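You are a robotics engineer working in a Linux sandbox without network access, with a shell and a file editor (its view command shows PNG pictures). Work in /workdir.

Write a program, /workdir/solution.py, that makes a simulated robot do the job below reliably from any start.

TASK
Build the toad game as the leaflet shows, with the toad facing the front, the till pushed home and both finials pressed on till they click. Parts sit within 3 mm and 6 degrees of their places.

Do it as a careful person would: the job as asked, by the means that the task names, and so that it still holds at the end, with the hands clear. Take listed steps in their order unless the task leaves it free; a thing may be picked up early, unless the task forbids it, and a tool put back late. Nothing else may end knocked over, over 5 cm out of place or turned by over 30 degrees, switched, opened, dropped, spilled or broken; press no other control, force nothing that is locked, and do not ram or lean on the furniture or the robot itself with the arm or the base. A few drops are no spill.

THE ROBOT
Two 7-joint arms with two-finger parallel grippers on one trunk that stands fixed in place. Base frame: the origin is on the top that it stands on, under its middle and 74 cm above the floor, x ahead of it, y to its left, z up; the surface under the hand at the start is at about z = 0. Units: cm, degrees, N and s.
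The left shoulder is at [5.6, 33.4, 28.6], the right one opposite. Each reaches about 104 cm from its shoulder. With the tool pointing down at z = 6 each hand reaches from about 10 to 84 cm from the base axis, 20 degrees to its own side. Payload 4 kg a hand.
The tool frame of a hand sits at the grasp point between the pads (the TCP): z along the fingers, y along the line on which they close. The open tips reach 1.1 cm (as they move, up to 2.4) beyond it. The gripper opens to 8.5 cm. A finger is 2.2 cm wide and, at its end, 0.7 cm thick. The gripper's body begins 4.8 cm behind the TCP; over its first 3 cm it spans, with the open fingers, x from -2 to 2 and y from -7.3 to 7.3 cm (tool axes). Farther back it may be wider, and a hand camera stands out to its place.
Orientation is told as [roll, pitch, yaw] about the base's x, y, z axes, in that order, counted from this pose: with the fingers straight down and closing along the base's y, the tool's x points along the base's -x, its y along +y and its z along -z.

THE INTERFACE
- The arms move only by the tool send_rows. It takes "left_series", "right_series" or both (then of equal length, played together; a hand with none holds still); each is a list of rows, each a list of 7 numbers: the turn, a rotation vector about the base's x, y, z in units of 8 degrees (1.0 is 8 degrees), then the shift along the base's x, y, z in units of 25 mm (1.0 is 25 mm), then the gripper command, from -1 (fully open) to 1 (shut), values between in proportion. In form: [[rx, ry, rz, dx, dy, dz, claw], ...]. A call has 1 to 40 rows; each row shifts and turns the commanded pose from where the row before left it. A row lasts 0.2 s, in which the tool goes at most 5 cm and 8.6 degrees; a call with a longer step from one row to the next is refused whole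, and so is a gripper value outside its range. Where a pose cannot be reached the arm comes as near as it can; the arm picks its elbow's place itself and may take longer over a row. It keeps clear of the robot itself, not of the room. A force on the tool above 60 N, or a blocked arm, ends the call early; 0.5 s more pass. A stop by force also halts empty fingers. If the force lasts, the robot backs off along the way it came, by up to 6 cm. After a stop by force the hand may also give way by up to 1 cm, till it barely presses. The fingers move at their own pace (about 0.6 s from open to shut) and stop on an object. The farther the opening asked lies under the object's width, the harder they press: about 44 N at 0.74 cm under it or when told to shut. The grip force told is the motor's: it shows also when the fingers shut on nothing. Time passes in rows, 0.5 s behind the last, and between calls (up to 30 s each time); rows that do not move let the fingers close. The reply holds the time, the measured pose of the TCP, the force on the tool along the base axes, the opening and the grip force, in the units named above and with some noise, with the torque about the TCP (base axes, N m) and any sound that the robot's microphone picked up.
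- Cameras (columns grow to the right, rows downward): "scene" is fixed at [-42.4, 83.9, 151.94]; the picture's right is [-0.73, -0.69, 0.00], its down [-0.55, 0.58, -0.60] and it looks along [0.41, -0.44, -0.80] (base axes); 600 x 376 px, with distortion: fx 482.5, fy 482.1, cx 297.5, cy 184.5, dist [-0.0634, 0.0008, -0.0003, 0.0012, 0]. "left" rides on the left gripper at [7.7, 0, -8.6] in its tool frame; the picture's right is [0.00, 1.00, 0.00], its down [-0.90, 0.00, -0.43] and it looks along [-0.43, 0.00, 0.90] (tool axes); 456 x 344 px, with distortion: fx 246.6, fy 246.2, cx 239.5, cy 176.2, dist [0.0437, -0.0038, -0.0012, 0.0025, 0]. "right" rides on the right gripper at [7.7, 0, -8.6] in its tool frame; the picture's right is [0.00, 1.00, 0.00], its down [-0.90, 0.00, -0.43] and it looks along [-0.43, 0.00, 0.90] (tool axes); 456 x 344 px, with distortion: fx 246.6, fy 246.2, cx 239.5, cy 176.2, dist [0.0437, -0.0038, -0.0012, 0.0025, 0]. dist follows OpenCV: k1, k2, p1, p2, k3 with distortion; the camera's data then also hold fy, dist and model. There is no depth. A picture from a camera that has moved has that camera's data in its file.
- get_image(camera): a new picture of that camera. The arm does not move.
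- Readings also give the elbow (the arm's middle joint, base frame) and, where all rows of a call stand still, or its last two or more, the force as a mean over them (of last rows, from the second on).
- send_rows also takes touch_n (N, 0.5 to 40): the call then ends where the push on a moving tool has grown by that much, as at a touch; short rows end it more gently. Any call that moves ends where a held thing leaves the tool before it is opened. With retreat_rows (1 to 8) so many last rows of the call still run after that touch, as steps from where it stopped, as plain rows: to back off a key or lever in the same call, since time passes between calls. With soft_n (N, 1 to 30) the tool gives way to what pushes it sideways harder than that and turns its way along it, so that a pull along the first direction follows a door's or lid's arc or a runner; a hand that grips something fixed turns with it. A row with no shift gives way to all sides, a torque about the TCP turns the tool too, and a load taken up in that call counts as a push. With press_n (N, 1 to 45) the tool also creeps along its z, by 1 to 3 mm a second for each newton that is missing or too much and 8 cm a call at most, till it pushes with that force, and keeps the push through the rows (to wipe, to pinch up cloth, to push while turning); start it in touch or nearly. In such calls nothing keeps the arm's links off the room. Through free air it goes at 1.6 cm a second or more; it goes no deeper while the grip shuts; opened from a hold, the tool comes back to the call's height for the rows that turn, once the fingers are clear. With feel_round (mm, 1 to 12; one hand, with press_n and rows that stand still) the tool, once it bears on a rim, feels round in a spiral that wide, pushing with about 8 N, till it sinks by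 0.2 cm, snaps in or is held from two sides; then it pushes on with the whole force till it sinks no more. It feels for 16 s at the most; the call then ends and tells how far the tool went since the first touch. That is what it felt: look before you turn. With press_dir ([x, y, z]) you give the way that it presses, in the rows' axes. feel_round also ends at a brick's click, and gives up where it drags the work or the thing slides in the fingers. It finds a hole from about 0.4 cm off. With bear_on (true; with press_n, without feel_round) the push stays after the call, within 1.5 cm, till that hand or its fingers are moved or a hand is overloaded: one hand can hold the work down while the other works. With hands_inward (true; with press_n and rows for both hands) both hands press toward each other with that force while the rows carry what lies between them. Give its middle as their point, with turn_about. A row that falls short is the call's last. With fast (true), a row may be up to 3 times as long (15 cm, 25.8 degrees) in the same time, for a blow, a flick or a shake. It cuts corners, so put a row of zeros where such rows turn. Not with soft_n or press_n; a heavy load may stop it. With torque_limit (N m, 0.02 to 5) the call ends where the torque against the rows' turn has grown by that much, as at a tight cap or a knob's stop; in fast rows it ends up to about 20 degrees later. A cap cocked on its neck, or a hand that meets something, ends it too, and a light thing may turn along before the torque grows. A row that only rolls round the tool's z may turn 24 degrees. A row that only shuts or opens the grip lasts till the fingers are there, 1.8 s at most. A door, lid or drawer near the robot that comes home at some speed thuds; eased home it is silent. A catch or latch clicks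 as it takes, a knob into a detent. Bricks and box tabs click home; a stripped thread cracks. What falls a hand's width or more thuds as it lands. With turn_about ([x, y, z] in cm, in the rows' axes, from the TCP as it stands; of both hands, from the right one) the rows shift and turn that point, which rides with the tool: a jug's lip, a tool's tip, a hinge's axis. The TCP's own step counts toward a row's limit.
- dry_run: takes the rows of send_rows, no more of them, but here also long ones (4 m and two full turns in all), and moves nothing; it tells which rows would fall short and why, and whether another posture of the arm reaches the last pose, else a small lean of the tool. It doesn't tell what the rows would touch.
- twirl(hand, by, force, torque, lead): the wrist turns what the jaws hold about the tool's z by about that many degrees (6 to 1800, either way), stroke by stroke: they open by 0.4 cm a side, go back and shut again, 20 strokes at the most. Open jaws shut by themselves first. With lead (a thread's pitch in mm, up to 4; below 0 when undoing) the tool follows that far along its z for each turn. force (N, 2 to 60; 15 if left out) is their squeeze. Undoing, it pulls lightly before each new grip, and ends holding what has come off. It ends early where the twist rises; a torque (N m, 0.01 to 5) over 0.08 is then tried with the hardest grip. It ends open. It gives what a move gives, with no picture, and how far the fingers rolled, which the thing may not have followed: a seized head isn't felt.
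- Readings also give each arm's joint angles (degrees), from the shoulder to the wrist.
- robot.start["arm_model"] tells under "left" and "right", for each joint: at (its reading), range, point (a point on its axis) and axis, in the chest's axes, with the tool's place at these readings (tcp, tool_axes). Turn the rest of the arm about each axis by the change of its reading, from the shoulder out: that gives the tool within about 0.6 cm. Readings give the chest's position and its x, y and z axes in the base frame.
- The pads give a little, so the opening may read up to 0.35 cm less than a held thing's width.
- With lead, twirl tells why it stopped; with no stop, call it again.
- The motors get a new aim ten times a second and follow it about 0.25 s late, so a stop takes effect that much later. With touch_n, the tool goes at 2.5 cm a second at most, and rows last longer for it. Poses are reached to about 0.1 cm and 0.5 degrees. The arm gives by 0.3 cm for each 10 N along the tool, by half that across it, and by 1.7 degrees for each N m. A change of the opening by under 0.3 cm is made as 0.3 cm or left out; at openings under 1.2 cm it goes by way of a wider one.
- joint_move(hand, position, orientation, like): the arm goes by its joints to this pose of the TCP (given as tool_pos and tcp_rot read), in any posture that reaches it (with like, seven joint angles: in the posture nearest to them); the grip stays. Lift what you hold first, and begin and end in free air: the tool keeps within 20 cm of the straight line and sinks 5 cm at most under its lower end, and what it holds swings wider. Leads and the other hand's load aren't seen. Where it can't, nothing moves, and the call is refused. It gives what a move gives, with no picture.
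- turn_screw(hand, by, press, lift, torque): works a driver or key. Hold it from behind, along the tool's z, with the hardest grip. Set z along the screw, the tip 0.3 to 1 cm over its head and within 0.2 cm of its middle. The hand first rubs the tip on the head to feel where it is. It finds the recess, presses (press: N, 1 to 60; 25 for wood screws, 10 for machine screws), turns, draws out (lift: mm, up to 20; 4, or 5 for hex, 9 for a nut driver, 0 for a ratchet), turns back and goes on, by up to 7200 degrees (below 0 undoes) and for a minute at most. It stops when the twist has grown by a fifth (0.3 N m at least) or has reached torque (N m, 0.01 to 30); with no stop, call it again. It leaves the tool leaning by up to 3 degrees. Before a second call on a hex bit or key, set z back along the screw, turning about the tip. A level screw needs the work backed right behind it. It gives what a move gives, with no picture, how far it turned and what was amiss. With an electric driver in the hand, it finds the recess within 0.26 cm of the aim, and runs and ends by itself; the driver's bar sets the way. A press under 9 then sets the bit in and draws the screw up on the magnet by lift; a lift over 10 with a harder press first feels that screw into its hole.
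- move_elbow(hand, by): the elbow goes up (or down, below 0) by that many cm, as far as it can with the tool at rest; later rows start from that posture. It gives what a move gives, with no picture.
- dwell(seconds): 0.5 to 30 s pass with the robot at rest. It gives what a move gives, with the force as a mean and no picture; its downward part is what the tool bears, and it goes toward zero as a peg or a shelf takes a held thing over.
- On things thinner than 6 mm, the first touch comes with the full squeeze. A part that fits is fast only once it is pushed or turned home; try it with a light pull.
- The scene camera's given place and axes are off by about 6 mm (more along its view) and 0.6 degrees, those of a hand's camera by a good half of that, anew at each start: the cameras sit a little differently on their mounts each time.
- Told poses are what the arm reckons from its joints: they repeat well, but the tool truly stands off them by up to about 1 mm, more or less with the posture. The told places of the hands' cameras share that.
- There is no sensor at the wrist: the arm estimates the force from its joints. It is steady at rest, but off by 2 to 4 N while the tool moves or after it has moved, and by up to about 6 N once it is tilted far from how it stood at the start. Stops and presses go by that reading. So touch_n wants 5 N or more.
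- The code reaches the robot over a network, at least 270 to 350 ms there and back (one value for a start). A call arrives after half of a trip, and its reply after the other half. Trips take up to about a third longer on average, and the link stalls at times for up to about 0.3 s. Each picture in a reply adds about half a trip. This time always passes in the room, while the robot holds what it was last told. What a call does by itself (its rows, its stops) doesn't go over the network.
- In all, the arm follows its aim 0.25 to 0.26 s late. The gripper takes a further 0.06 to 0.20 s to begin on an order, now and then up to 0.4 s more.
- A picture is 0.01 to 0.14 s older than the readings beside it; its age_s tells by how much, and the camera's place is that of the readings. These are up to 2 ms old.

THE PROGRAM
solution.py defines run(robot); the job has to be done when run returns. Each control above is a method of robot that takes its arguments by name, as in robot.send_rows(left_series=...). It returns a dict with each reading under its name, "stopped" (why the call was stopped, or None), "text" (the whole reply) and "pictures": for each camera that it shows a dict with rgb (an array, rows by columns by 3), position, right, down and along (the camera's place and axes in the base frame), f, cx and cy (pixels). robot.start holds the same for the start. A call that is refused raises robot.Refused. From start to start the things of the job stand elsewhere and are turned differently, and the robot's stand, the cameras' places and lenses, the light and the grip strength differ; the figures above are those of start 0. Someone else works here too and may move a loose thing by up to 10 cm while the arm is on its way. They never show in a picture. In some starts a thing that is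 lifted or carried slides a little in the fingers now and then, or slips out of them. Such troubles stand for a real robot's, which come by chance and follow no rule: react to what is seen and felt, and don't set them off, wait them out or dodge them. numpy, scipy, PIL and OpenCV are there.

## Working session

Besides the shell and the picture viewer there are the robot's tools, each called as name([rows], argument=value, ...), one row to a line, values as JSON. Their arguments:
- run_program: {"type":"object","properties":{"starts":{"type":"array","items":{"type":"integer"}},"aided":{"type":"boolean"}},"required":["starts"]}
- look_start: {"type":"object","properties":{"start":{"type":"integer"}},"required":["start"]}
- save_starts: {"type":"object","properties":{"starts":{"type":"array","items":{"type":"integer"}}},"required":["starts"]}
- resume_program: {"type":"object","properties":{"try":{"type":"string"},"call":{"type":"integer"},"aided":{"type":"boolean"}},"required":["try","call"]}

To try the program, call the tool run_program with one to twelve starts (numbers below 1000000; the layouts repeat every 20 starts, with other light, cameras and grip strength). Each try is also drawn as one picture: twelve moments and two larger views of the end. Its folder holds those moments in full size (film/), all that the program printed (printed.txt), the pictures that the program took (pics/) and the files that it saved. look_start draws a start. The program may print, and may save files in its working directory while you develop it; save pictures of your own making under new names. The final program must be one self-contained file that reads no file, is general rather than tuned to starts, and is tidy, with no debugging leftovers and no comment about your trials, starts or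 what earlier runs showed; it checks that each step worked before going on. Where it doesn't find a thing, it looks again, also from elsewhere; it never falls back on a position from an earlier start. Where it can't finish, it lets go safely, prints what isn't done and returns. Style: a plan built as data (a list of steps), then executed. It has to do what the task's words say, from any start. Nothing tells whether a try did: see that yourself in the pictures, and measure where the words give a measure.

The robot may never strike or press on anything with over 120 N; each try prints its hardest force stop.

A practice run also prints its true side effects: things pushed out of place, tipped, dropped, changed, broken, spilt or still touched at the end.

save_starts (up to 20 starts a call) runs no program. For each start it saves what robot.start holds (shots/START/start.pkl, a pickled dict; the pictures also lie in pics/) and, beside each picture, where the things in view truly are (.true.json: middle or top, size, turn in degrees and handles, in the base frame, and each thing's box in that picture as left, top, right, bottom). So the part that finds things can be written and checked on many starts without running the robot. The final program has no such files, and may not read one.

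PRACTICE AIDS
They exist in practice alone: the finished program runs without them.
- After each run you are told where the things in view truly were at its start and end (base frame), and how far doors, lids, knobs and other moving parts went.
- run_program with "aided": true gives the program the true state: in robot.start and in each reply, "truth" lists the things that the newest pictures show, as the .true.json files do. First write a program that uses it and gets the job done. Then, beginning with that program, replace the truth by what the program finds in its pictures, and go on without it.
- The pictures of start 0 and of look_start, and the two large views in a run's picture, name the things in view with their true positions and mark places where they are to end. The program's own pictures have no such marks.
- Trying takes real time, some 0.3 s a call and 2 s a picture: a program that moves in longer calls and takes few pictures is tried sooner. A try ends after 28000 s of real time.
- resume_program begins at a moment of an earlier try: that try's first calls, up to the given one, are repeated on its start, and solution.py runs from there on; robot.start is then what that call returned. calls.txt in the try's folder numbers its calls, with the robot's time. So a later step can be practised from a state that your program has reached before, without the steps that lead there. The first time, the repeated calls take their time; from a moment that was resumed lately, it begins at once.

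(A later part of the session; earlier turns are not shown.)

run_program(starts=[42,43,47,49,52,55,59,46,50,45,48,51], aided=true)

```text
start 42: the program ran to its end; ended at 775 s after 435 calls; force stops 0; side effects: sp till is still touched; picture: runs/016_start42/film.png
truly, at the start (base frame, cm): toad game cabinet middle [24.7, 15.4, 7.9], turned -174.0 degrees; back wall middle [29.0, 44.5, 5.0], turned 0.0 degrees; side wall middle [29.0, 39.0, 4.6], turned 0.0 degrees; side wall middle [29.0, 33.5, 4.6], turned 0.0 degrees; brass toad middle [30.9, -6.3, 3.5], turned -92.0 degrees; brass mill middle [37.3, -6.5, 1.9], turned -92.0 degrees; brass bridge middle [31.3, -13.5, 2.7], turned -2.0 degrees; brass bridge middle [32.0, -20.1, 2.7], turned 42.0 degrees; score till middle [22.7, -12.1, 2.3], turned -92.0 degrees; brass finial middle [37.4, -12.4, 1.9], turned 163.0 degrees; brass finial middle [37.5, -19.5, 2.4], turned -92.0 degrees; toad game leaflet middle [57.1, -19.0, 13.3], turned -88.0 degrees; brass parts board middle [29.2, -12.3, 1.0], turned -92.0 degrees; wall board rack middle [29.0, 39.0, 1.1], turned -90.0 degrees
truly, at the end (base frame, cm): toad game cabinet middle [24.6, 15.4, 7.9], turned -174.0 degrees; back wall middle [25.4, 7.5, 11.2], turned 6.0 degrees; side wall middle [34.5, 16.3, 10.8], turned -84.0 degrees; side wall middle [14.8, 14.4, 10.8], turned -85.0 degrees; brass toad middle [24.9, 13.0, 9.1], turned -175.0 degrees; brass mill middle [24.2, 19.9, 8.8], turned 6.0 degrees; brass bridge middle [30.2, 20.1, 8.3], turned 6.0 degrees; brass bridge middle [18.3, 18.9, 8.3], turned -175.0 degrees; score till middle [35.6, -52.6, 34.8], turned -135.0 degrees; brass finial middle [15.5, 6.5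, 16.6], turned 27.0 degrees; brass finial middle [35.3, 8.5, 16.6], turned 19.0 degrees; wall board rack middle [29.0, 39.0, 1.1], turned -90.0 degrees; dispenser bottle middle [51.0, -85.0, 50.9], turned -90.0 degrees
713 till: it found no way there; nothing moved
717 till: it found no way there; nothing moved
721 till: it found no way there; nothing moved
725 till: it found no way there; nothing moved
730 till: it found no way there; nothing moved
734 till: it found no way there; nothing moved
738 till: it found no way there; nothing moved
742 till: it found no way there; nothing moved
746 till: it found no way there; nothing moved
750 till: it found no way there; nothing moved
754 till: it found no way there; nothing moved
759 till: it found no way there; nothing moved
763 till: it found no way there; nothing moved
766 till: it found no way there; nothing moved
775 Not done: till

start 43: the program ran to its end; ended at 770 s after 402 calls; force stops 0; side effects: none; picture: runs/016_start43/film.png
truly, at the start (base frame, cm): toad game cabinet middle [37.0, 8.6, 7.9], turned -15.0 degrees; back wall middle [34.0, 39.5, 5.0], turned 0.0 degrees; side wall middle [34.0, 34.0, 4.6], turned 0.0 degrees; side wall middle [34.0, 28.5, 4.6], turned 0.0 degrees; brass toad middle [36.1, -11.0, 3.5], turned -90.0 degrees; brass mill middle [42.5, -11.0, 1.9], turned -90.0 degrees; brass bridge middle [36.7, -18.2, 2.7], turned 0.0 degrees; brass bridge middle [35.2, -25.5, 2.7], turned -11.0 degrees; score till middle [25.9, -15.6, 2.3], turned 102.0 degrees; brass finial middle [41.8, -18.1, 1.9], turned -98.0 degrees; brass finial middle [43.0, -24.0, 2.4], turned -90.0 degrees; toad game leaflet middle [59.9, -27.3, 13.3], turned -90.0 degrees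; brass parts board middle [34.5, -17.0, 1.0], turned -90.0 degrees; wall board rack middle [34.0, 34.0, 1.1], turned -90.0 degrees
truly, at the end (base frame, cm): toad game cabinet middle [37.0, 8.6, 7.9], turned -16.0 degrees; back wall middle [39.2, 16.3, 11.2], turned -16.0 degrees; side wall middle [46.5, 6.0, 10.8], turned 74.0 degrees; side wall middle [27.4, 11.3, 10.8], turned 74.0 degrees; brass toad middle [37.6, 11.0, 9.1], turned -16.0 degrees; brass mill middle [35.7, 4.2, 8.8], turned 164.0 degrees; brass bridge middle [30.1, 6.2, 8.3], turned -16.0 degrees; brass bridge middle [41.7, 3.0, 8.3], turned -15.0 degrees; score till middle [35.0, 1.6, 2.9], turned -16.0 degrees; brass finial middle [48.6, 13.6, 16.6], turned 172.0 degrees; brass finial middle [29.6, 18.9, 16.6], turned -172.0 degrees; wall board rack middle [34.0, 34.0, 1.1], turned -90.0 degrees; toad game leaflet middle [59.9, -27.3, 13.3], turned -90.0 degrees
770 The toad game is built.

start 47: the program ran to its end; ended at 939 s after 459 calls; force stops 0; side effects: none; picture: runs/016_start47/film.png
truly, at the start (base frame, cm): toad game cabinet middle [33.1, 4.6, 7.9], turned -153.0 degrees; back wall middle [34.0, 34.5, 5.0], turned 0.0 degrees; side wall middle [34.0, 29.0, 4.6], turned 0.0 degrees; side wall middle [34.0, 23.5, 4.6], turned 0.0 degrees; brass toad middle [36.1, -16.0, 3.5], turned -90.0 degrees; brass mill middle [42.5, -16.0, 1.9], turned -90.0 degrees; brass bridge middle [29.4, -30.1, 2.7], turned 176.0 degrees; brass bridge middle [36.5, -22.6, 2.7], turned -130.0 degrees; score till middle [28.0, -22.0, 2.3], turned -90.0 degrees; brass finial middle [43.8, -21.5, 1.9], turned 26.0 degrees; brass finial middle [43.0, -29.0, 2.4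], turned -90.0 degrees; toad game leaflet middle [60.9, -30.2, 13.3], turned -86.0 degrees; brass parts board middle [34.5, -22.0, 1.0], turned -90.0 degrees
truly, at the end (base frame, cm): toad game cabinet middle [33.2, 4.6, 7.9], turned -153.0 degrees; back wall middle [36.8, -2.4, 11.2], turned 27.0 degrees; side wall middle [24.4, 0.1, 10.8], turned -63.0 degrees; side wall middle [42.0, 9.1, 10.8], turned -63.0 degrees; brass toad middle [34.3, 2.5, 9.1], turned -153.0 degrees; brass mill middle [31.1, 8.7, 8.8], turned 28.0 degrees; brass bridge middle [25.9, 5.6, 8.3], turned -153.0 degrees; brass bridge middle [36.6, 11.1, 8.3], turned -153.0 degrees; brass finial middle [28.0, -6.9, 16.6], turned 139.0 degrees; wall board rack middle [34.0, 29.1, 1.1], turned -90.0 degrees; toad game leaflet middle [61.4, -30.0, 13.3], turned -85.0 degrees
212 left bridge: the bridge slipped out of the fingers
651 right finial: the finial slipped out of the fingers
938 The toad game is built.

start 49: the program ran to its end; ended at 1008 s after 499 calls; force stops 0; side effects: none; picture: runs/016_start49/film.png
truly, at the start (base frame, cm): toad game cabinet middle [31.9, 0.4, 7.9], turned 5.0 degrees; back wall middle [29.0, 34.5, 5.0], turned 0.0 degrees; side wall middle [29.0, 29.0, 4.6], turned 0.0 degrees; side wall middle [29.0, 23.5, 4.6], turned 0.0 degrees; brass toad middle [31.1, -16.0, 3.5], turned -90.0 degrees; brass mill middle [37.5, -16.0, 1.9], turned -90.0 degrees; brass bridge middle [33.4, -23.2, 2.7], turned 108.0 degrees; brass bridge middle [31.7, -28.4, 2.7], turned 0.0 degrees; score till middle [23.0, -22.0, 2.3], turned -90.0 degrees; brass finial middle [37.5, -26.5, 1.9], turned -159.0 degrees; brass finial middle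 [37.7, -30.6, 2.0], turned 55.0 degrees; toad game leaflet middle [56.3, -22.2, 13.3], turned -89.0 degrees; wall board rack middle [29.0, 29.0, 1.1], turned -90.0 degrees; brass parts board middle [29.5, -22.0, 1.0], turned -90.0 degrees
truly, at the end (base frame, cm): toad game cabinet middle [31.9, 0.4, 7.9], turned 5.0 degrees; back wall middle [31.3, 8.3, 11.2], turned 5.0 degrees; side wall middle [41.8, 1.3, 10.8], turned 95.0 degrees; side wall middle [22.0, -0.3, 10.8], turned 95.0 degrees; brass toad middle [31.7, 2.9, 9.1], turned 5.0 degrees; brass mill middle [32.3, -4.2, 8.8], turned -174.0 degrees; brass bridge middle [26.2, -4.3, 8.3], turned 5.0 degrees; brass bridge middle [38.2, -3.2, 8.3], turned 5.0 degrees; score till middle [32.6, -6.8, 2.9], turned 5.0 degrees; brass finial middle [41.1, 9.1, 16.6], turned -153.0 degrees; brass finial middle [21.4, 7.5, 16.6], turned -166.0 degrees; wall board rack middle [29.0, 28.8, 1.1], turned -89.0 degrees
527 left finial: the fingers didn't get hold of the finial
685 right finial: the finial slipped out of the fingers
1008 The toad game is built.

start 52: the program ran to its end; ended at 1126 s after 492 calls; force stops 0; side effects: none; picture: runs/016_start52/film.png
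truly, at the start (base frame, cm): toad game cabinet middle [21.8, -0.2, 7.9], turned -92.0 degrees; back wall middle [29.0, 29.5, 5.0], turned 0.0 degrees; side wall middle [29.0, 24.0, 4.6], turned 0.0 degrees; side wall middle [29.0, 18.5, 4.6], turned 0.0 degrees; brass toad middle [31.9, -21.4, 3.5], turned -96.0 degrees; brass mill middle [38.2, -22.0, 1.9], turned -96.0 degrees; brass bridge middle [31.8, -28.6, 2.7], turned -6.0 degrees; brass bridge middle [31.2, -33.8, 2.7], turned -6.0 degrees; score till middle [23.2, -26.5, 2.3], turned -96.0 degrees; brass finial middle [37.3, -27.0, 1.9], turned 132.0 degrees; brass finial middle [38.9, -32.1, 1.9], turned -11.0 degrees; toad game leaflet middle [56.4, -31.3, 13.3], turned -92.0 degrees; brass parts board middle [29.7, -27.2, 1.0], turned -96.0 degrees
truly, at the end (base frame, cm): toad game cabinet middle [21.8, -0.2, 7.9], turned -92.0 degrees; back wall middle [29.7, -0.4, 11.2], turned 88.0 degrees; side wall middle [21.5, -10.1, 10.8], turned -2.0 degrees; side wall middle [22.2, 9.7, 10.8], turned -2.0 degrees; brass toad middle [24.3, -0.2, 9.1], turned -92.0 degrees; brass mill middle [17.2, 0.0, 8.8], turned -92.0 degrees; brass bridge middle [17.8, 6.0, 8.3], turned 88.0 degrees; brass bridge middle [17.4, -6.0, 8.3], turned 88.0 degrees; score till middle [23.2, -26.6, 2.3], turned -96.0 degrees; brass finial middle [38.8, -0.3, 1.1], turned 57.0 degrees; brass finial middle [39.3, 7.8, 1.1], turned -84.0 degrees; toad game leaflet middle [56.4, -31.3, 13.3], turned -92.0 degrees; brass parts board middle [29.6, -27.2, 1.0], turned -96.0 degrees; wall board rack middle [29.0, 24.0, 1.1], turned -90.0 degrees
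165 mill: the mill slipped out of the fingers
268 mill: the mill won't go in
912 left finial: a part isn't where it was seen
1102 left finial: the part can't be reached
1102 left finial: the part can't be reached
1102 left finial: the part can't be reached
1102 left finial: the part can't be reached
1102 left finial: the part can't be reached
1102 left finial: the part can't be reached
1102 left finial: the part can't be reached
1102 left finial: the part can't be reached
1102 left finial: the part can't be reached
1102 left finial: the part can't be reached
1126 Not done: left finial, right finial, till

start 55: the program ran to its end; ended at 861 s after 442 calls; force stops 0; side effects: none; picture: runs/016_start55/film.png
truly, at the start (base frame, cm): toad game cabinet middle [32.2, 4.3, 7.9], turned -21.0 degrees; back wall middle [34.0, 34.5, 5.0], turned 0.0 degrees; side wall middle [34.0, 29.0, 4.6], turned 0.0 degrees; side wall middle [34.0, 23.5, 4.6], turned 0.0 degrees; brass toad middle [36.9, -17.3, 3.5], turned -90.0 degrees; brass mill middle [43.3, -17.4, 1.9], turned -90.0 degrees; brass bridge middle [37.4, -24.5, 2.7], turned 0.0 degrees; brass bridge middle [37.4, -29.7, 2.7], turned 0.0 degrees; score till middle [26.9, -24.3, 2.3], turned 10.0 degrees; brass finial middle [43.7, -25.9, 2.4], turned -90.0 degrees; brass finial middle [44.8, -32.0, 2.1], turned -80.0 degrees; toad game leaflet middle [60.1, -27.4, 13.3], turned -96.0 degrees; brass parts board middle [35.2, -23.3, 1.0], turned -90.0 degrees; wall board rack middle [34.0, 29.0, 1.1], turned -90.0 degrees
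truly, at the end (base frame, cm): toad game cabinet middle [32.3, 4.4, 7.9], turned -21.0 degrees; back wall middle [35.2, 11.7, 11.2], turned -21.0 degrees; side wall middle [41.5, 0.9, 10.8], turned 69.0 degrees; side wall middle [23.1, 8.0, 10.8], turned 69.0 degrees; brass toad middle [33.2, 6.6, 9.1], turned -21.0 degrees; brass mill middle [30.7, 0.1, 8.8], turned 158.0 degrees; brass bridge middle [25.1, 2.6, 8.3], turned -21.0 degrees; brass bridge middle [36.4, -1.7, 8.3], turned -21.0 degrees; score till middle [29.6, -2.4, 2.9], turned -21.0 degrees; brass finial middle [25.9, 15.3, 16.6], turned 6.0 degrees; brass finial middle [44.4, 8.2, 16.6], turned -16.0 degrees; wall board rack middle [34.0, 29.1, 1.1], turned -90.0 degrees; toad game leaflet middle [60.1, -27.4, 13.3], turned -96.0 degrees; brass parts board middle [35.2, -23.3, 1.0], turned -90.0 degrees
861 The toad game is built.

start 59: the program ran to its end; ended at 1163 s after 547 calls; force stops 0; side effects: none; picture: runs/016_start59/film.png
truly, at the start (base frame, cm): toad game cabinet middle [25.5, -5.5, 7.9], turned -116.0 degrees; back wall middle [34.0, 24.5, 5.0], turned 0.0 degrees; side wall middle [34.0, 19.0, 4.6], turned 0.0 degrees; side wall middle [34.0, 13.5, 4.6], turned 0.0 degrees; brass toad middle [37.0, -26.2, 3.5], turned -92.0 degrees; brass mill middle [43.4, -26.5, 1.9], turned -92.0 degrees; brass bridge middle [37.3, -33.4, 2.7], turned -2.0 degrees; brass bridge middle [37.4, -36.8, 2.7], turned -7.0 degrees; score till middle [28.7, -31.9, 2.3], turned -92.0 degrees; brass finial middle [42.8, -32.9, 1.9], turned -84.0 degrees; brass finial middle [43.0, -50.0, 1.1], turned -60.0 degrees; toad game leaflet middle [60.0, -31.6, 13.3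], turned -90.0 degrees; brass parts board middle [35.2, -32.1, 1.0], turned -92.0 degrees; wall board rack middle [34.0, 19.0, 1.1], turned -90.0 degrees
truly, at the end (base frame, cm): toad game cabinet middle [25.6, -5.5, 7.9], turned -116.0 degrees; back wall middle [32.6, -9.0, 11.2], turned 64.0 degrees; side wall middle [21.3, -14.4, 10.8], turned -26.0 degrees; side wall middle [30.0, 3.3, 10.8], turned -26.0 degrees; brass toad middle [27.8, -6.6, 9.1], turned -116.0 degrees; brass mill middle [21.5, -3.5, 8.8], turned -116.0 degrees; brass bridge middle [24.4, 1.8, 8.3], turned 64.0 degrees; brass bridge middle [19.2, -9.0, 8.3], turned 64.0 degrees; score till middle [19.0, -2.3, 2.9], turned -116.0 degrees; brass finial middle [28.3, -17.9, 16.6], turned -106.0 degrees; brass parts board middle [35.2, -32.1, 1.0], turned -92.0 degrees; toad game leaflet middle [60.0, -31.6, 13.3], turned -90.0 degrees
1163 The toad game is built.

start 46: the program ran to its end; ended at 877 s after 453 calls; force stops 0; side effects: none; picture: runs/016_start46/film.png
truly, at the start (base frame, cm): toad game cabinet middle [32.1, 9.0, 7.9], turned 178.0 degrees; back wall middle [34.0, 34.5, 5.0], turned 0.0 degrees; side wall middle [34.0, 29.0, 4.6], turned 0.0 degrees; side wall middle [34.0, 23.5, 4.6], turned 0.0 degrees; brass toad middle [37.7, -16.8, 3.5], turned -95.0 degrees; brass mill middle [44.1, -17.4, 1.9], turned -95.0 degrees; brass bridge middle [37.7, -24.0, 2.7], turned -5.0 degrees; brass bridge middle [36.9, -27.0, 2.7], turned -175.0 degrees; score till middle [29.1, -22.0, 2.3], turned -95.0 degrees; brass finial middle [43.8, -25.9, 2.4], turned -95.0 degrees; brass finial middle [43.4, -30.4, 2.4], turned -95.0 degrees; brass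 parts board middle [35.6, -22.6, 1.0], turned -95.0 degrees; toad game leaflet middle [61.3, -24.8, 13.3], turned -91.0 degrees; wall board rack middle [34.0, 29.0, 1.1], turned -90.0 degrees
truly, at the end (base frame, cm): toad game cabinet middle [31.8, 5.8, 7.9], turned 178.0 degrees; back wall middle [31.6, -2.0, 11.2], turned -2.0 degrees; side wall middle [22.0, 6.2, 10.8], turned -92.0 degrees; side wall middle [41.7, 5.5, 10.8], turned -92.0 degrees; brass toad middle [31.7, 3.5, 9.1], turned 178.0 degrees; brass mill middle [32.1, 10.4, 8.8], turned -2.0 degrees; brass bridge middle [37.9, 9.8, 8.3], turned 178.0 degrees; brass bridge middle [26.1, 10.3, 8.3], turned -2.0 degrees; score till middle [32.1, 13.1, 2.9], turned 178.0 degrees; brass finial middle [21.6, -1.7, 16.6], turned -155.0 degrees; wall board rack middle [34.0, 29.0, 1.1], turned -90.0 degrees; brass parts board middle [35.6, -22.6, 1.0], turned -95.0 degrees
242 right bridge: the fingers didn't get hold of the bridge
295 right bridge: the fingers didn't get hold of the bridge
877 The toad game is built.

start 50: the program ran to its end; ended at 881 s after 440 calls; force stops 0; side effects: none; picture: runs/016_start50/film.png
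truly, at the start (base frame, cm): toad game cabinet middle [31.1, -0.6, 7.9], turned 174.0 degrees; back wall middle [34.0, 29.5, 5.0], turned 0.0 degrees; side wall middle [34.0, 24.0, 4.6], turned 0.0 degrees; side wall middle [34.0, 18.5, 4.6], turned 0.0 degrees; brass toad middle [35.4, -22.6, 3.5], turned -82.0 degrees; brass mill middle [41.8, -21.7, 1.9], turned -82.0 degrees; brass bridge middle [37.0, -29.6, 2.7], turned 8.0 degrees; brass bridge middle [37.7, -34.8, 2.7], turned 8.0 degrees; score till middle [28.2, -29.6, 2.3], turned -82.0 degrees; brass finial middle [43.4, -30.1, 2.4], turned -82.0 degrees; brass finial middle [44.0, -34.5, 2.4], turned -82.0 degrees; toad game leaflet middle [60.7, -28.8, 13.3], turned -91.0 degrees; brass parts board middle [34.7, -28.7, 1.0], turned -82.0 degrees; wall board rack middle [34.0, 24.0, 1.1], turned -90.0 degrees
truly, at the end (base frame, cm): toad game cabinet middle [31.1, -0.6, 7.9], turned 174.0 degrees; back wall middle [30.2, -8.5, 11.2], turned 174.0 degrees; side wall middle [21.3, 0.4, 10.8], turned -96.0 degrees; side wall middle [40.9, -1.7, 10.8], turned -96.0 degrees; brass toad middle [30.9, -3.0, 9.1], turned 174.0 degrees; brass mill middle [31.6, 3.9, 8.8], turned -5.0 degrees; brass bridge middle [37.5, 3.0, 8.3], turned 174.0 degrees; brass bridge middle [25.6, 4.2, 8.3], turned -6.0 degrees; brass finial middle [20.4, -7.4, 16.6], turned 64.0 degrees; brass finial middle [40.1, -9.5, 16.6], turned -150.0 degrees; brass parts board middle [34.7, -28.8, 1.0], turned -82.0 degrees; toad game leaflet middle [60.7, -28.8, 13.3], turned -91.0 degrees; wall board rack middle [34.0, 24.1, 1.1], turned -90.0 degrees
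682 till: a part isn't where it was seen
880 The toad game is built.

start 45: the program ran to its end; ended at 828 s after 421 calls; force stops 0; side effects: none; picture: runs/016_start45/film.png
truly, at the start (base frame, cm): toad game cabinet middle [30.9, 6.6, 7.9], turned -166.0 degrees; back wall middle [29.0, 39.5, 5.0], turned 0.0 degrees; side wall middle [29.0, 34.0, 4.6], turned 0.0 degrees; side wall middle [29.0, 28.5, 4.6], turned 0.0 degrees; brass toad middle [31.4, -12.9, 3.5], turned -81.0 degrees; brass mill middle [37.5, -11.0, 1.9], turned -90.0 degrees; brass bridge middle [33.5, -18.5, 2.7], turned -121.0 degrees; brass bridge middle [31.7, -23.4, 2.7], turned 0.0 degrees; score till middle [23.0, -17.0, 2.3], turned -90.0 degrees; brass finial middle [38.0, -19.5, 2.4], turned -90.0 degrees; brass finial middle [38.0, -24.0, 2.4], turned -90.0 degrees; toad game leaflet middle [55.7, -22.8, 13.3], turned -89.0 degrees; brass parts board middle [29.5, -17.0, 1.0], turned -90.0 degrees; wall board rack middle [29.0, 34.0, 1.1], turned -90.0 degrees
truly, at the end (base frame, cm): toad game cabinet middle [30.9, 6.5, 7.9], turned -165.0 degrees; back wall middle [33.0, -1.2, 11.2], turned 15.0 degrees; side wall middle [21.3, 4.0, 10.8], turned -76.0 degrees; side wall middle [40.5, 9.0, 10.8], turned -75.0 degrees; brass toad middle [31.6, 4.2, 9.1], turned -165.0 degrees; brass mill middle [29.8, 10.9, 8.8], turned -166.0 degrees; brass bridge middle [35.6, 12.1, 8.3], turned -165.0 degrees; brass bridge middle [24.0, 9.1, 8.3], turned -166.0 degrees; score till middle [29.0, 13.5, 2.9], turned -165.0 degrees; brass finial middle [23.3, -3.6, 16.6], turned 42.0 degrees; wall board rack middle [29.0, 34.0, 1.1], turned -90.0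 degrees; toad game leaflet middle [55.7, -22.8, 13.3], turned -89.0 degrees
544 left finial: the fingers didn't get hold of the finial
707 till: the fingers didn't get hold of the till
828 The toad game is built.

start 48: the program ran to its end; ended at 830 s after 428 calls; force stops 0; side effects: none; picture: runs/016_start48/film.png
truly, at the start (base frame, cm): toad game cabinet middle [31.3, 6.6, 7.9], turned -93.0 degrees; back wall middle [34.0, 34.5, 5.0], turned 0.0 degrees; side wall middle [34.0, 29.0, 4.6], turned 0.0 degrees; side wall middle [34.0, 23.5, 4.6], turned 0.0 degrees; brass toad middle [35.4, -16.9, 3.5], turned -91.0 degrees; brass mill middle [41.8, -17.0, 1.9], turned -91.0 degrees; brass bridge middle [35.9, -24.1, 2.7], turned -1.0 degrees; brass bridge middle [35.8, -29.3, 2.7], turned -1.0 degrees; score till middle [27.2, -22.7, 2.3], turned -91.0 degrees; brass finial middle [42.2, -25.5, 2.4], turned -91.0 degrees; brass finial middle [42.1, -30.0, 2.4], turned -91.0 degrees; toad game leaflet middle [60.2, -30.5, 13.3], turned -95.0 degrees; wall board rack middle [34.0, 29.0, 1.1], turned -90.0 degrees; brass parts board middle [33.7, -22.8, 1.0], turned -91.0 degrees
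truly, at the end (base frame, cm): toad game cabinet middle [31.3, 6.6, 7.9], turned -93.0 degrees; back wall middle [39.1, 6.2, 11.2], turned 87.0 degrees; side wall middle [30.6, -3.2, 10.8], turned -3.0 degrees; side wall middle [31.8, 16.6, 10.8], turned -3.0 degrees; brass toad middle [33.7, 6.5, 9.1], turned -94.0 degrees; brass mill middle [26.7, 6.9, 8.8], turned 87.0 degrees; brass bridge middle [27.4, 12.9, 8.3], turned -94.0 degrees; brass bridge middle [26.8, 0.9, 8.3], turned 87.0 degrees; score till middle [24.0, 7.0, 2.9], turned -93.0 degrees; brass finial middle [39.7, 16.1, 16.6], turned 178.0 degrees; brass finial middle [38.6, -3.7, 16.6], turned 166.0 degrees; wall board rack middle [34.0, 29.2, 1.1], turned -90.0 degrees; toad game leaflet middle [60.2, -30.5, 13.3], turned -95.0 degrees; brass parts board middle [33.7, -22.8, 1.0], turned -91.0 degrees
537 left finial: the fingers didn't get hold of the finial
580 left finial: the fingers didn't get hold of the finial
830 The toad game is built.

start 51: the program ran to its end; ended at 784 s after 396 calls; force stops 0; side effects: none; picture: runs/016_start51/film.png
truly, at the start (base frame, cm): toad game cabinet middle [36.5, -0.8, 7.9], turned 95.0 degrees; back wall middle [34.0, 29.5, 5.0], turned 0.0 degrees; side wall middle [34.0, 24.0, 4.6], turned 0.0 degrees; side wall middle [34.0, 18.5, 4.6], turned 0.0 degrees; brass toad middle [37.4, -20.7, 3.5], turned -91.0 degrees; brass mill middle [43.8, -20.7, 1.9], turned -91.0 degrees; brass bridge middle [37.9, -27.9, 2.7], turned -1.0 degrees; brass bridge middle [37.8, -33.1, 2.7], turned -1.0 degrees; score till middle [29.2, -26.6, 2.3], turned -91.0 degrees; brass finial middle [44.2, -29.3, 2.4], turned -91.0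 degrees; brass finial middle [44.1, -33.8, 2.4], turned -91.0 degrees; toad game leaflet middle [61.1, -26.3, 13.3], turned -90.0 degrees; brass parts board middle [35.7, -26.7, 1.0], turned -91.0 degrees; wall board rack middle [34.0, 24.0, 1.1], turned -90.0 degrees
truly, at the end (base frame, cm): toad game cabinet middle [34.8, -1.0, 7.9], turned 95.0 degrees; back wall middle [27.0, -1.6, 11.2], turned 95.0 degrees; side wall middle [34.0, 8.8, 10.8], turned -175.0 degrees; side wall middle [35.7, -10.8, 10.8], turned -175.0 degrees; brass toad middle [32.4, -1.2, 9.1], turned 95.0 degrees; brass mill middle [39.4, -0.6, 8.8], turned 95.0 degrees; brass bridge middle [39.5, -6.6, 8.3], turned -85.0 degrees; brass bridge middle [38.5, 5.3, 8.3], turned -85.0 degrees; brass finial middle [27.8, -11.6, 16.6], turned -136.0 degrees; brass parts board middle [35.7, -26.6, 1.0], turned -91.0 degrees; wall board rack middle [34.0, 23.9, 1.1], turned -90.0 degrees
784 The toad game is built.
```

```bash
cd /workdir; cat lg.sh; grep -nE "PICK|FOUND|EXPLORED|SAY|DROP|JOINT" runs/016_start42/log.txt | cut -c1-170 | head -30; tail -70 runs/016_start42/log.txt | head -36 | cut -c1-250
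```

```text
#!/bin/bash
# lg.sh run from to
awk -F'#' -v a=$2 -v b=$3 '$1>=a && $1<=b' /workdir/runs/$1/log.txt | sed 's/ q \[[^]]*\]//' | cut -c1-${4:-170}
25:45#15 JOINT_MOVE right [25 13 34] [51 31 -29 77 15 75 10]
47:61#23 PICK toad right g [1] 3.6  cost 1.6 open 5.2 [31.0 -6.4 3.5] level lean 0
80:110#47 PICK mill right g [8] 2.2  cost 4.2 open 3.8 [37.4 -6.6 1.9] level lean 0
117:152#75 PICK bridge right g [0] 1.4  cost 1.9 open 3.0 [31.3 -13.7 2.7] level lean 0
154:196#103 PICK bridge right g [0] 1.4  cost 1.8 open 3.0 [32.0 -20.3 2.7] level lean 0
188:239#128 PICK back wall left g [0] 0.8  cost 2.5 open 2.4 [28.9 44.5 5.0] level lean 0
241:319#168 PICK side wall left g [0] 0.8  cost 1.4 open 2.4 [28.9 39.0 4.6] level lean 0
301:398#210 PICK side wall left g [0] 0.8  cost 1.8 open 2.4 [28.9 33.5 4.6] level lean 0
360:473#251 PICK finial right g [0] 2.4  cost 2.4 open 4.0 [37.5 -19.6 2.4] level lean 0
409:546#291 PICK finial left g [5] 2.4 rough cost 7.2 open 3.4 [37.4 -12.6 1.9] level lean 36
411:560#293 JOINT_MOVE right [33 -50 36] [-60 2 -29 95 1 83 -59]
440:608#317 PICK finial left g [0] 2.4  cost 1.0 open 4.0 [47.5 12.6 1.6] level lean 0
497:680#364 PICK till right g [1] 1.6  cost 5.1 open 3.2 [22.8 -12.2 2.3] level lean 8
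513:713#379 SAY till: it found no way there; nothing moved
518:717#383 SAY till: it found no way there; nothing moved
523:721#387 SAY till: it found no way there; nothing moved
528:725#391 SAY till: it found no way there; nothing moved
533:730#395 SAY till: it found no way there; nothing moved
538:734#399 SAY till: it found no way there; nothing moved
543:738#403 SAY till: it found no way there; nothing moved
548:742#407 SAY till: it found no way there; nothing moved
553:746#411 SAY till: it found no way there; nothing moved
558:750#415 SAY till: it found no way there; nothing moved
563:754#419 SAY till: it found no way there; nothing moved
568:759#423 SAY till: it found no way there; nothing moved
573:763#427 SAY till: it found no way there; nothing moved
578:766#431 SAY till: it found no way there; nothing moved
582:775#435 SAY Not done: till
713#380 LOOK 62 r deliver<advance true-est [-0.14 0.07 -0.12] tilt 1/1.8 yaw -146.0/-145.5
713#380    held till moved [-0.00 -0.00 -0.00] [-0.0 -0.1 0.2] sup 0.61 true-est [-0.16 0.07 -0.15] tilt 1/1.6 yaw -146.0/-145.8
716#381 r transit<dev_transit 5 [21.53 17.19 21.94] e [1.30 15.44 0.06] 28.8 F [0 -1 -3] g 1.6 q [51 34 -32 81 14 64 -139]  right hand out of reach, approached as far as the arm can: row 1 (row 1: the arm would meet the other arm; short by 3.1 cm and
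717#382 r transit<dev_transit 4 [21.53 17.19 21.94] e [0.00 0.00 12.06] 0.0 F [0 -1 -3] g 1.6 q [51 34 -32 81 14 64 -139]  right hand out of reach, approached as far as the arm can: row 1 (row 1: the arm would meet the other arm; short by 3.0 cm and 
717#383 SAY till: it found no way there; nothing moved
717#384 LOOK 63 r deliver<advance true-est [-0.14 0.07 -0.13] tilt 1/1.7 yaw -146.0/-145.7
717#384    held till moved [-0.01 0.02 -0.01] [0.0 0.6 0.1] sup 0.62 true-est [-0.15 0.06 -0.14] tilt 1/2.3 yaw -146.0/-145.9
720#385 r transit<dev_transit 5 [21.53 17.19 21.94] e [1.32 15.41 0.06] 28.7 F [0 -1 -3] g 1.6 q [51 34 -32 81 14 64 -139]  right hand out of reach, approached as far as the arm can: row 1 (row 1: the arm would meet the other arm; short by 3.1 cm and
721#386 r transit<dev_transit 4 [21.53 17.19 21.94] e [0.00 0.00 12.06] 0.0 F [0 -1 -3] g 1.6 q [51 34 -32 81 14 64 -139]  right hand out of reach, approached as far as the arm can: row 1 (row 1: the arm would meet the other arm; short by 3.0 cm and 
721#387 SAY till: it found no way there; nothing moved
721#388 LOOK 64 r deliver<advance true-est [-0.13 0.05 -0.12] tilt 1/2.3 yaw -146.0/-145.8
721#388    held till moved [0.00 -0.01 0.00] [0.0 -0.1 0.0] sup 0.62 true-est [-0.15 0.06 -0.15] tilt 1/2.2 yaw -146.0/-145.9
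724#389 r transit<dev_transit 5 [21.53 17.19 21.94] e [1.31 15.41 0.06] 28.7 F [0 -1 -3] g 1.6 q [51 34 -32 81 14 64 -139]  right hand out of reach, approached as far as the arm can: row 1 (row 1: the arm would meet the other arm; short by 3.1 cm and
725#390 r transit<dev_transit 4 [21.53 17.19 21.94] e [0.00 0.00 12.06] 0.0 F [0 -1 -3] g 1.6 q [51 34 -32 81 14 64 -139]  right hand out of reach, approached as far as the arm can: row 1 (row 1: the arm would meet the other arm; short by 3.0 cm and 
725#391 SAY till: it found no way there; nothing moved
725#392 LOOK 65 r deliver<advance true-est [-0.13 0.06 -0.12] tilt 1/2.3 yaw -146.0/-145.9
725#392    held till moved [-0.00 0.01 -0.00] [0.0 0.1 -0.0] sup 0.64 true-est [-0.15 0.06 -0.15] tilt 1/2.3 yaw -146.0/-145.9
729#393 r transit<dev_transit 5 [21.53 17.19 21.94] e [1.31 15.41 0.06] 28.7 F [0 -1 -3] g 1.6 q [51 34 -32 81 14 64 -139]  right hand out of reach, approached as far as the arm can: row 1 (row 1: the arm would meet the other arm; short by 3.1 cm and
730#394 r transit<dev_transit 4 [21.53 17.19 21.94] e [0.00 0.00 12.06] 0.0 F [0 -1 -3] g 1.6 q [51 34 -32 81 14 64 -139]  right hand out of reach, approached as far as the arm can: row 1 (row 1: the arm would meet the other arm; short by 3.0 cm and 
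730#395 SAY till: it found no way there; nothing moved
730#396 LOOK 66 r deliver<advance true-est [-0.13 0.05 -0.12] tilt 1/2.4 yaw -146.0/-145.9
730#396    held till moved [-0.00 -0.00 0.00] [0.0 -0.0 -0.0] sup 0.64 true-est [-0.15 0.06 -0.15] tilt 1/2.3 yaw -146.0/-145.9
733#397 r transit<dev_transit 5 [21.53 17.19 21.94] e [1.31 15.41 0.06] 28.7 F [0 -1 -3] g 1.6 q [51 34 -32 81 14 64 -139]  right hand out of reach, approached as far as the arm can: row 1 (row 1: the arm would meet the other arm; short by 3.1 cm and
734#398 r transit<dev_transit 4 [21.53 17.19 21.94] e [0.00 0.00 12.06] 0.0 F [0 -1 -3] g 1.6 q [51 34 -32 81 14 64 -139]  right hand out of reach, approached as far as the arm can: row 1 (row 1: the arm would meet the other arm; short by 3.0 cm and 
734#399 SAY till: it found no way there; nothing moved
734#400 LOOK 67 r deliver<advance true-est [-0.13 0.05 -0.13] tilt 1/2.4 yaw -146.0/-145.9
734#400    held till moved [0.00 0.00 0.00] [0.0 0.0 -0.0] sup 0.65 true-est [-0.17 0.06 -0.15] tilt 1/2.3 yaw -146.0/-145.9
737#401 r transit<dev_transit 5 [21.53 17.19 21.94] e [1.32 15.41 0.06] 28.7 F [0 -1 -3] g 1.6 q [51 34 -32 81 14 64 -139]  right hand out of reach, approached as far as the arm can: row 1 (row 1: the arm would meet the other arm; short by 3.1 cm and
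738#402 r transit<dev_transit 4 [21.53 17.19 21.94] e [0.00 0.00 12.06] 0.0 F [0 -1 -3] g 1.6 q [51 34 -32 81 14 64 -139]  right hand out of reach, approached as far as the arm can: row 1 (row 1: the arm would meet the other arm; short by 3.0 cm and 
738#403 SAY till: it found no way there; nothing moved
738#404 LOOK 68 r deliver<advance true-est [-0.13 0.05 -0.13] tilt 1/2.4 yaw -146.0/-145.8
738#404    held till moved [-0.00 0.00 0.00] [0.0 -0.0 -0.0] sup 0.65 true-est [-0.15 0.06 -0.15] tilt 1/2.3 yaw -146.0/-145.9
741#405 r transit<dev_transit 5 [21.53 17.19 21.94] e [1.32 15.41 0.06] 28.7 F [0 -1 -3] g 1.6 q [51 34 -32 81 14 64 -139]  right hand out of reach, approached as far as the arm can: row 1 (row 1: the arm would meet the other arm; short by 3.1 cm and
742#406 r transit<dev_transit 4 [21.53 17.19 21.94] e [0.00 0.00 12.06] 0.0 F [0 -1 -3] g 1.6 q [51 34 -32 81 14 64 -139]  right hand out of reach, approached as far as the arm can: row 1 (row 1: the arm would meet the other arm; short by 3.0 cm and 
742#407 SAY till: it found no way there; nothing moved
742#408 LOOK 69 r deliver<advance true-est [-0.13 0.05 -0.13] tilt 1/2.4 yaw -146.0/-145.8
```

```bash
cd /workdir && grep -nE "PICK|FOUND|EXPLORED|SAY|DROP|JOINT|find_parts" runs/016_start52/log.txt | cut -c1-250 | head -70
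```

```text
2:14#2 JOINT_MOVE right [34 -22 42] [-95 -35 -61 86 -32 109 -152]
11:38#10 JOINT_MOVE left [22 -2 34] [15 40 -86 98 40 81 162]
25:55#18    find_parts back wall[29.0 29.4 5.0]/0 side wall[28.9 24.0 4.6]/0 side wall[29.0 18.4 4.6]/0 (7.7s)
30:76#20 JOINT_MOVE right [22 -2 34] [37 11 -30 106 6 65 21]
44:91#28    find_parts back wall[29.0 29.4 5.0]/0 side wall[28.9 24.0 4.6]/0 side wall[29.0 18.4 4.6]/0 till[23.2 -26.5 2.3]/0 toad[31.9 -21.3 3.5]/0 mill[38.2 -22.0 1.9]/0 bridge[31.2 -33.8 2.7]/0 bridge[31.8 -28.6 2.7]/0 finial[37.3 -26.9 1.9]/101 
52:91#28 PICK toad right g [0] 3.6  cost 1.1 open 5.2 [31.9 -21.3 3.5] level lean 0
85:144#52 PICK mill right g [8] 2.2  cost 3.2 open 3.8 [38.2 -22.0 1.9] level lean 0
100:165#65 SAY mill: the mill slipped out of the fingers
109:183#73    find_parts back wall[29.0 29.4 5.0]/0 side wall[28.9 24.0 4.6]/0 side wall[29.0 18.4 4.6]/0 till[23.2 -26.5 2.3]/0 bridge[31.2 -33.8 2.7]/0 bridge[31.8 -28.6 2.7]/0 finial[37.3 -26.9 1.9]/101 finial[38.9 -32.1 1.9]/101 mill[39.5 -22.4 1
111:183#73 EXPLORED views 16 19 2s
112:183#73 FOUND mill [39.5 -22.4 1.9] tilt 0 level true [([39.6, -22.4, 1.9], 45, -97.0)]
127:221#86    find_parts back wall[29.0 29.4 5.0]/0 side wall[28.9 24.0 4.6]/0 side wall[29.0 18.4 4.6]/0 till[23.2 -26.5 2.3]/0 bridge[31.2 -33.8 2.7]/0 bridge[31.8 -28.6 2.7]/0 finial[37.3 -26.9 1.9]/101 finial[38.9 -32.1 1.9]/101 mill[38.3 -22.3 1
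129:221#86 EXPLORED views 20 23 7s
130:221#86 FOUND mill [38.3 -22.3 1.9] tilt 0 level true [([38.3, -22.4, 2.1], 57, -96.0)]
131:221#86 PICK mill right g [8] 2.2  cost 3.3 open 3.8 [38.3 -22.3 1.9] level lean 0
163:268#110 SAY mill: the mill won't go in
174:294#120    find_parts back wall[29.0 29.4 5.0]/0 side wall[28.9 24.0 4.6]/0 side wall[29.0 18.4 4.6]/0 till[23.2 -26.5 2.3]/0 bridge[31.2 -33.8 2.7]/0 bridge[31.8 -28.6 2.7]/0 finial[37.3 -26.9 1.9]/101 finial[38.9 -32.1 1.9]/101 mill[39.0 0.4 1.
177:294#120 PICK mill right g [0] 5.4  cost 1.1 open 7.0 [39.0 0.4 1.1] level lean 0
214:338#148 PICK bridge right g [0] 1.4  cost 1.4 open 3.0 [31.8 -28.6 2.7] level lean 0
276:414#196 PICK bridge right g [2] 1.4  cost 1.3 open 3.0 [31.2 -33.8 2.7] level lean 15
316:461#227 PICK back wall left g [0] 0.8  cost 2.5 open 2.4 [29.0 29.4 5.0] level lean 0
318:472#229 JOINT_MOVE right [33 -50 36] [-60 2 -29 95 1 83 121]
370:541#267 PICK side wall left g [0] 0.8  cost 1.2 open 2.4 [29.0 18.4 4.6] level lean 0
432:621#311 PICK side wall left g [0] 0.8  cost 1.6 open 2.4 [28.9 24.0 4.6] level lean 0
493:698#353 PICK finial right g [10] 2.4 rough cost 7.5 open 4.0 [37.3 -26.9 1.9] level lean 1
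514:768#372    find_parts till[23.2 -26.5 2.3]/0 finial[38.9 -32.1 1.9]/101 
523:789#380    find_parts till[23.2 -26.5 2.3]/0 finial[38.9 -32.1 1.9]/101 (4.6s)
524:789#380 EXPLORED views 69 72 5s
526:789#380 PICK finial right g [17] 1.1 rough cost 8.0 open 2.7 [38.9 -32.1 1.9] level lean 11
546:833#398    find_parts till[23.2 -26.5 2.3]/0 finial[39.0 -0.0 1.6]/0 
556:854#406    find_parts till[23.2 -26.5 2.3]/0 finial[39.0 -0.0 1.6]/0 finial[39.0 0.2 1.1]/101 (6.1s)
558:854#406 EXPLORED views 76 79 7s
559:854#406 FOUND finial [38.9 0.2 1.1] tilt 101 level true [([38.8, -0.3, 1.1], 101, 57.0)]
561:854#406 PICK finial right g [15] 3.25 rough cost 8.1 open 4.8 [38.9 0.2 1.1] level lean 11
584:902#426    find_parts till[23.2 -26.5 2.3]/0 finial[39.0 -0.0 1.6]/0 finial[39.2 7.7 1.6]/0 
587:902#426 PICK finial right g [0] 2.4  cost 1.4 open 4.0 [39.0 -0.0 1.6] level lean 0
593:912#429 SAY left finial: a part isn't where it was seen
602:930#437    find_parts till[23.2 -26.5 2.3]/0 finial[39.2 7.7 1.6]/0 (6.4s)
603:930#437 EXPLORED views 84 87 7s
612:956#445    find_parts till[23.2 -26.5 2.3]/0 finial[39.2 7.7 1.6]/0 (6.6s)
613:956#445 EXPLORED views 88 91 7s
623:982#453    find_parts till[23.2 -26.5 2.3]/0 finial[39.2 7.7 1.6]/0 (6.2s)
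624:982#453 EXPLORED views 92 95 7s
634:1007#461    find_parts till[23.2 -26.5 2.3]/0 finial[39.2 7.7 1.6]/0 (3.8s)
635:1007#461 EXPLORED views 96 99 4s
646:1038#470    find_parts till[23.2 -26.5 2.3]/0 finial[39.2 7.7 1.6]/0 
647:1038#470 EXPLORED views 100 103 1s
658:1063#479    find_parts till[23.2 -26.5 2.3]/0 finial[39.2 7.7 1.6]/0 (6.0s)
659:1063#479 EXPLORED views 104 107 7s
663:1086#483 JOINT_MOVE left [30 22 34] [-6 -2 -30 118 -1 63 -23]
673:1102#491    find_parts till[23.2 -26.5 2.3]/0 finial[39.2 7.7 1.6]/0 finial[24.1 1.0 8.1]/101 (1.5s)
675:1102#491 EXPLORED views 108 111 2s
676:1102#491 FOUND finial [24.1 1.0 8.1] tilt 101 level true [([38.8, -0.3, 1.1], 101, 57.0)]
677:1102#491 SAY left finial: the part can't be reached
678:1102#491 SAY left finial: the part can't be reached
679:1102#491 SAY left finial: the part can't be reached
680:1102#491 SAY left finial: the part can't be reached
681:1102#491 SAY left finial: the part can't be reached
682:1102#491 SAY left finial: the part can't be reached
683:1102#491 SAY left finial: the part can't be reached
684:1102#491 SAY left finial: the part can't be reached
685:1102#491 SAY left finial: the part can't be reached
686:1102#491 SAY left finial: the part can't be reached
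688:1126#492 SAY Not done: left finial, right finial, till
```

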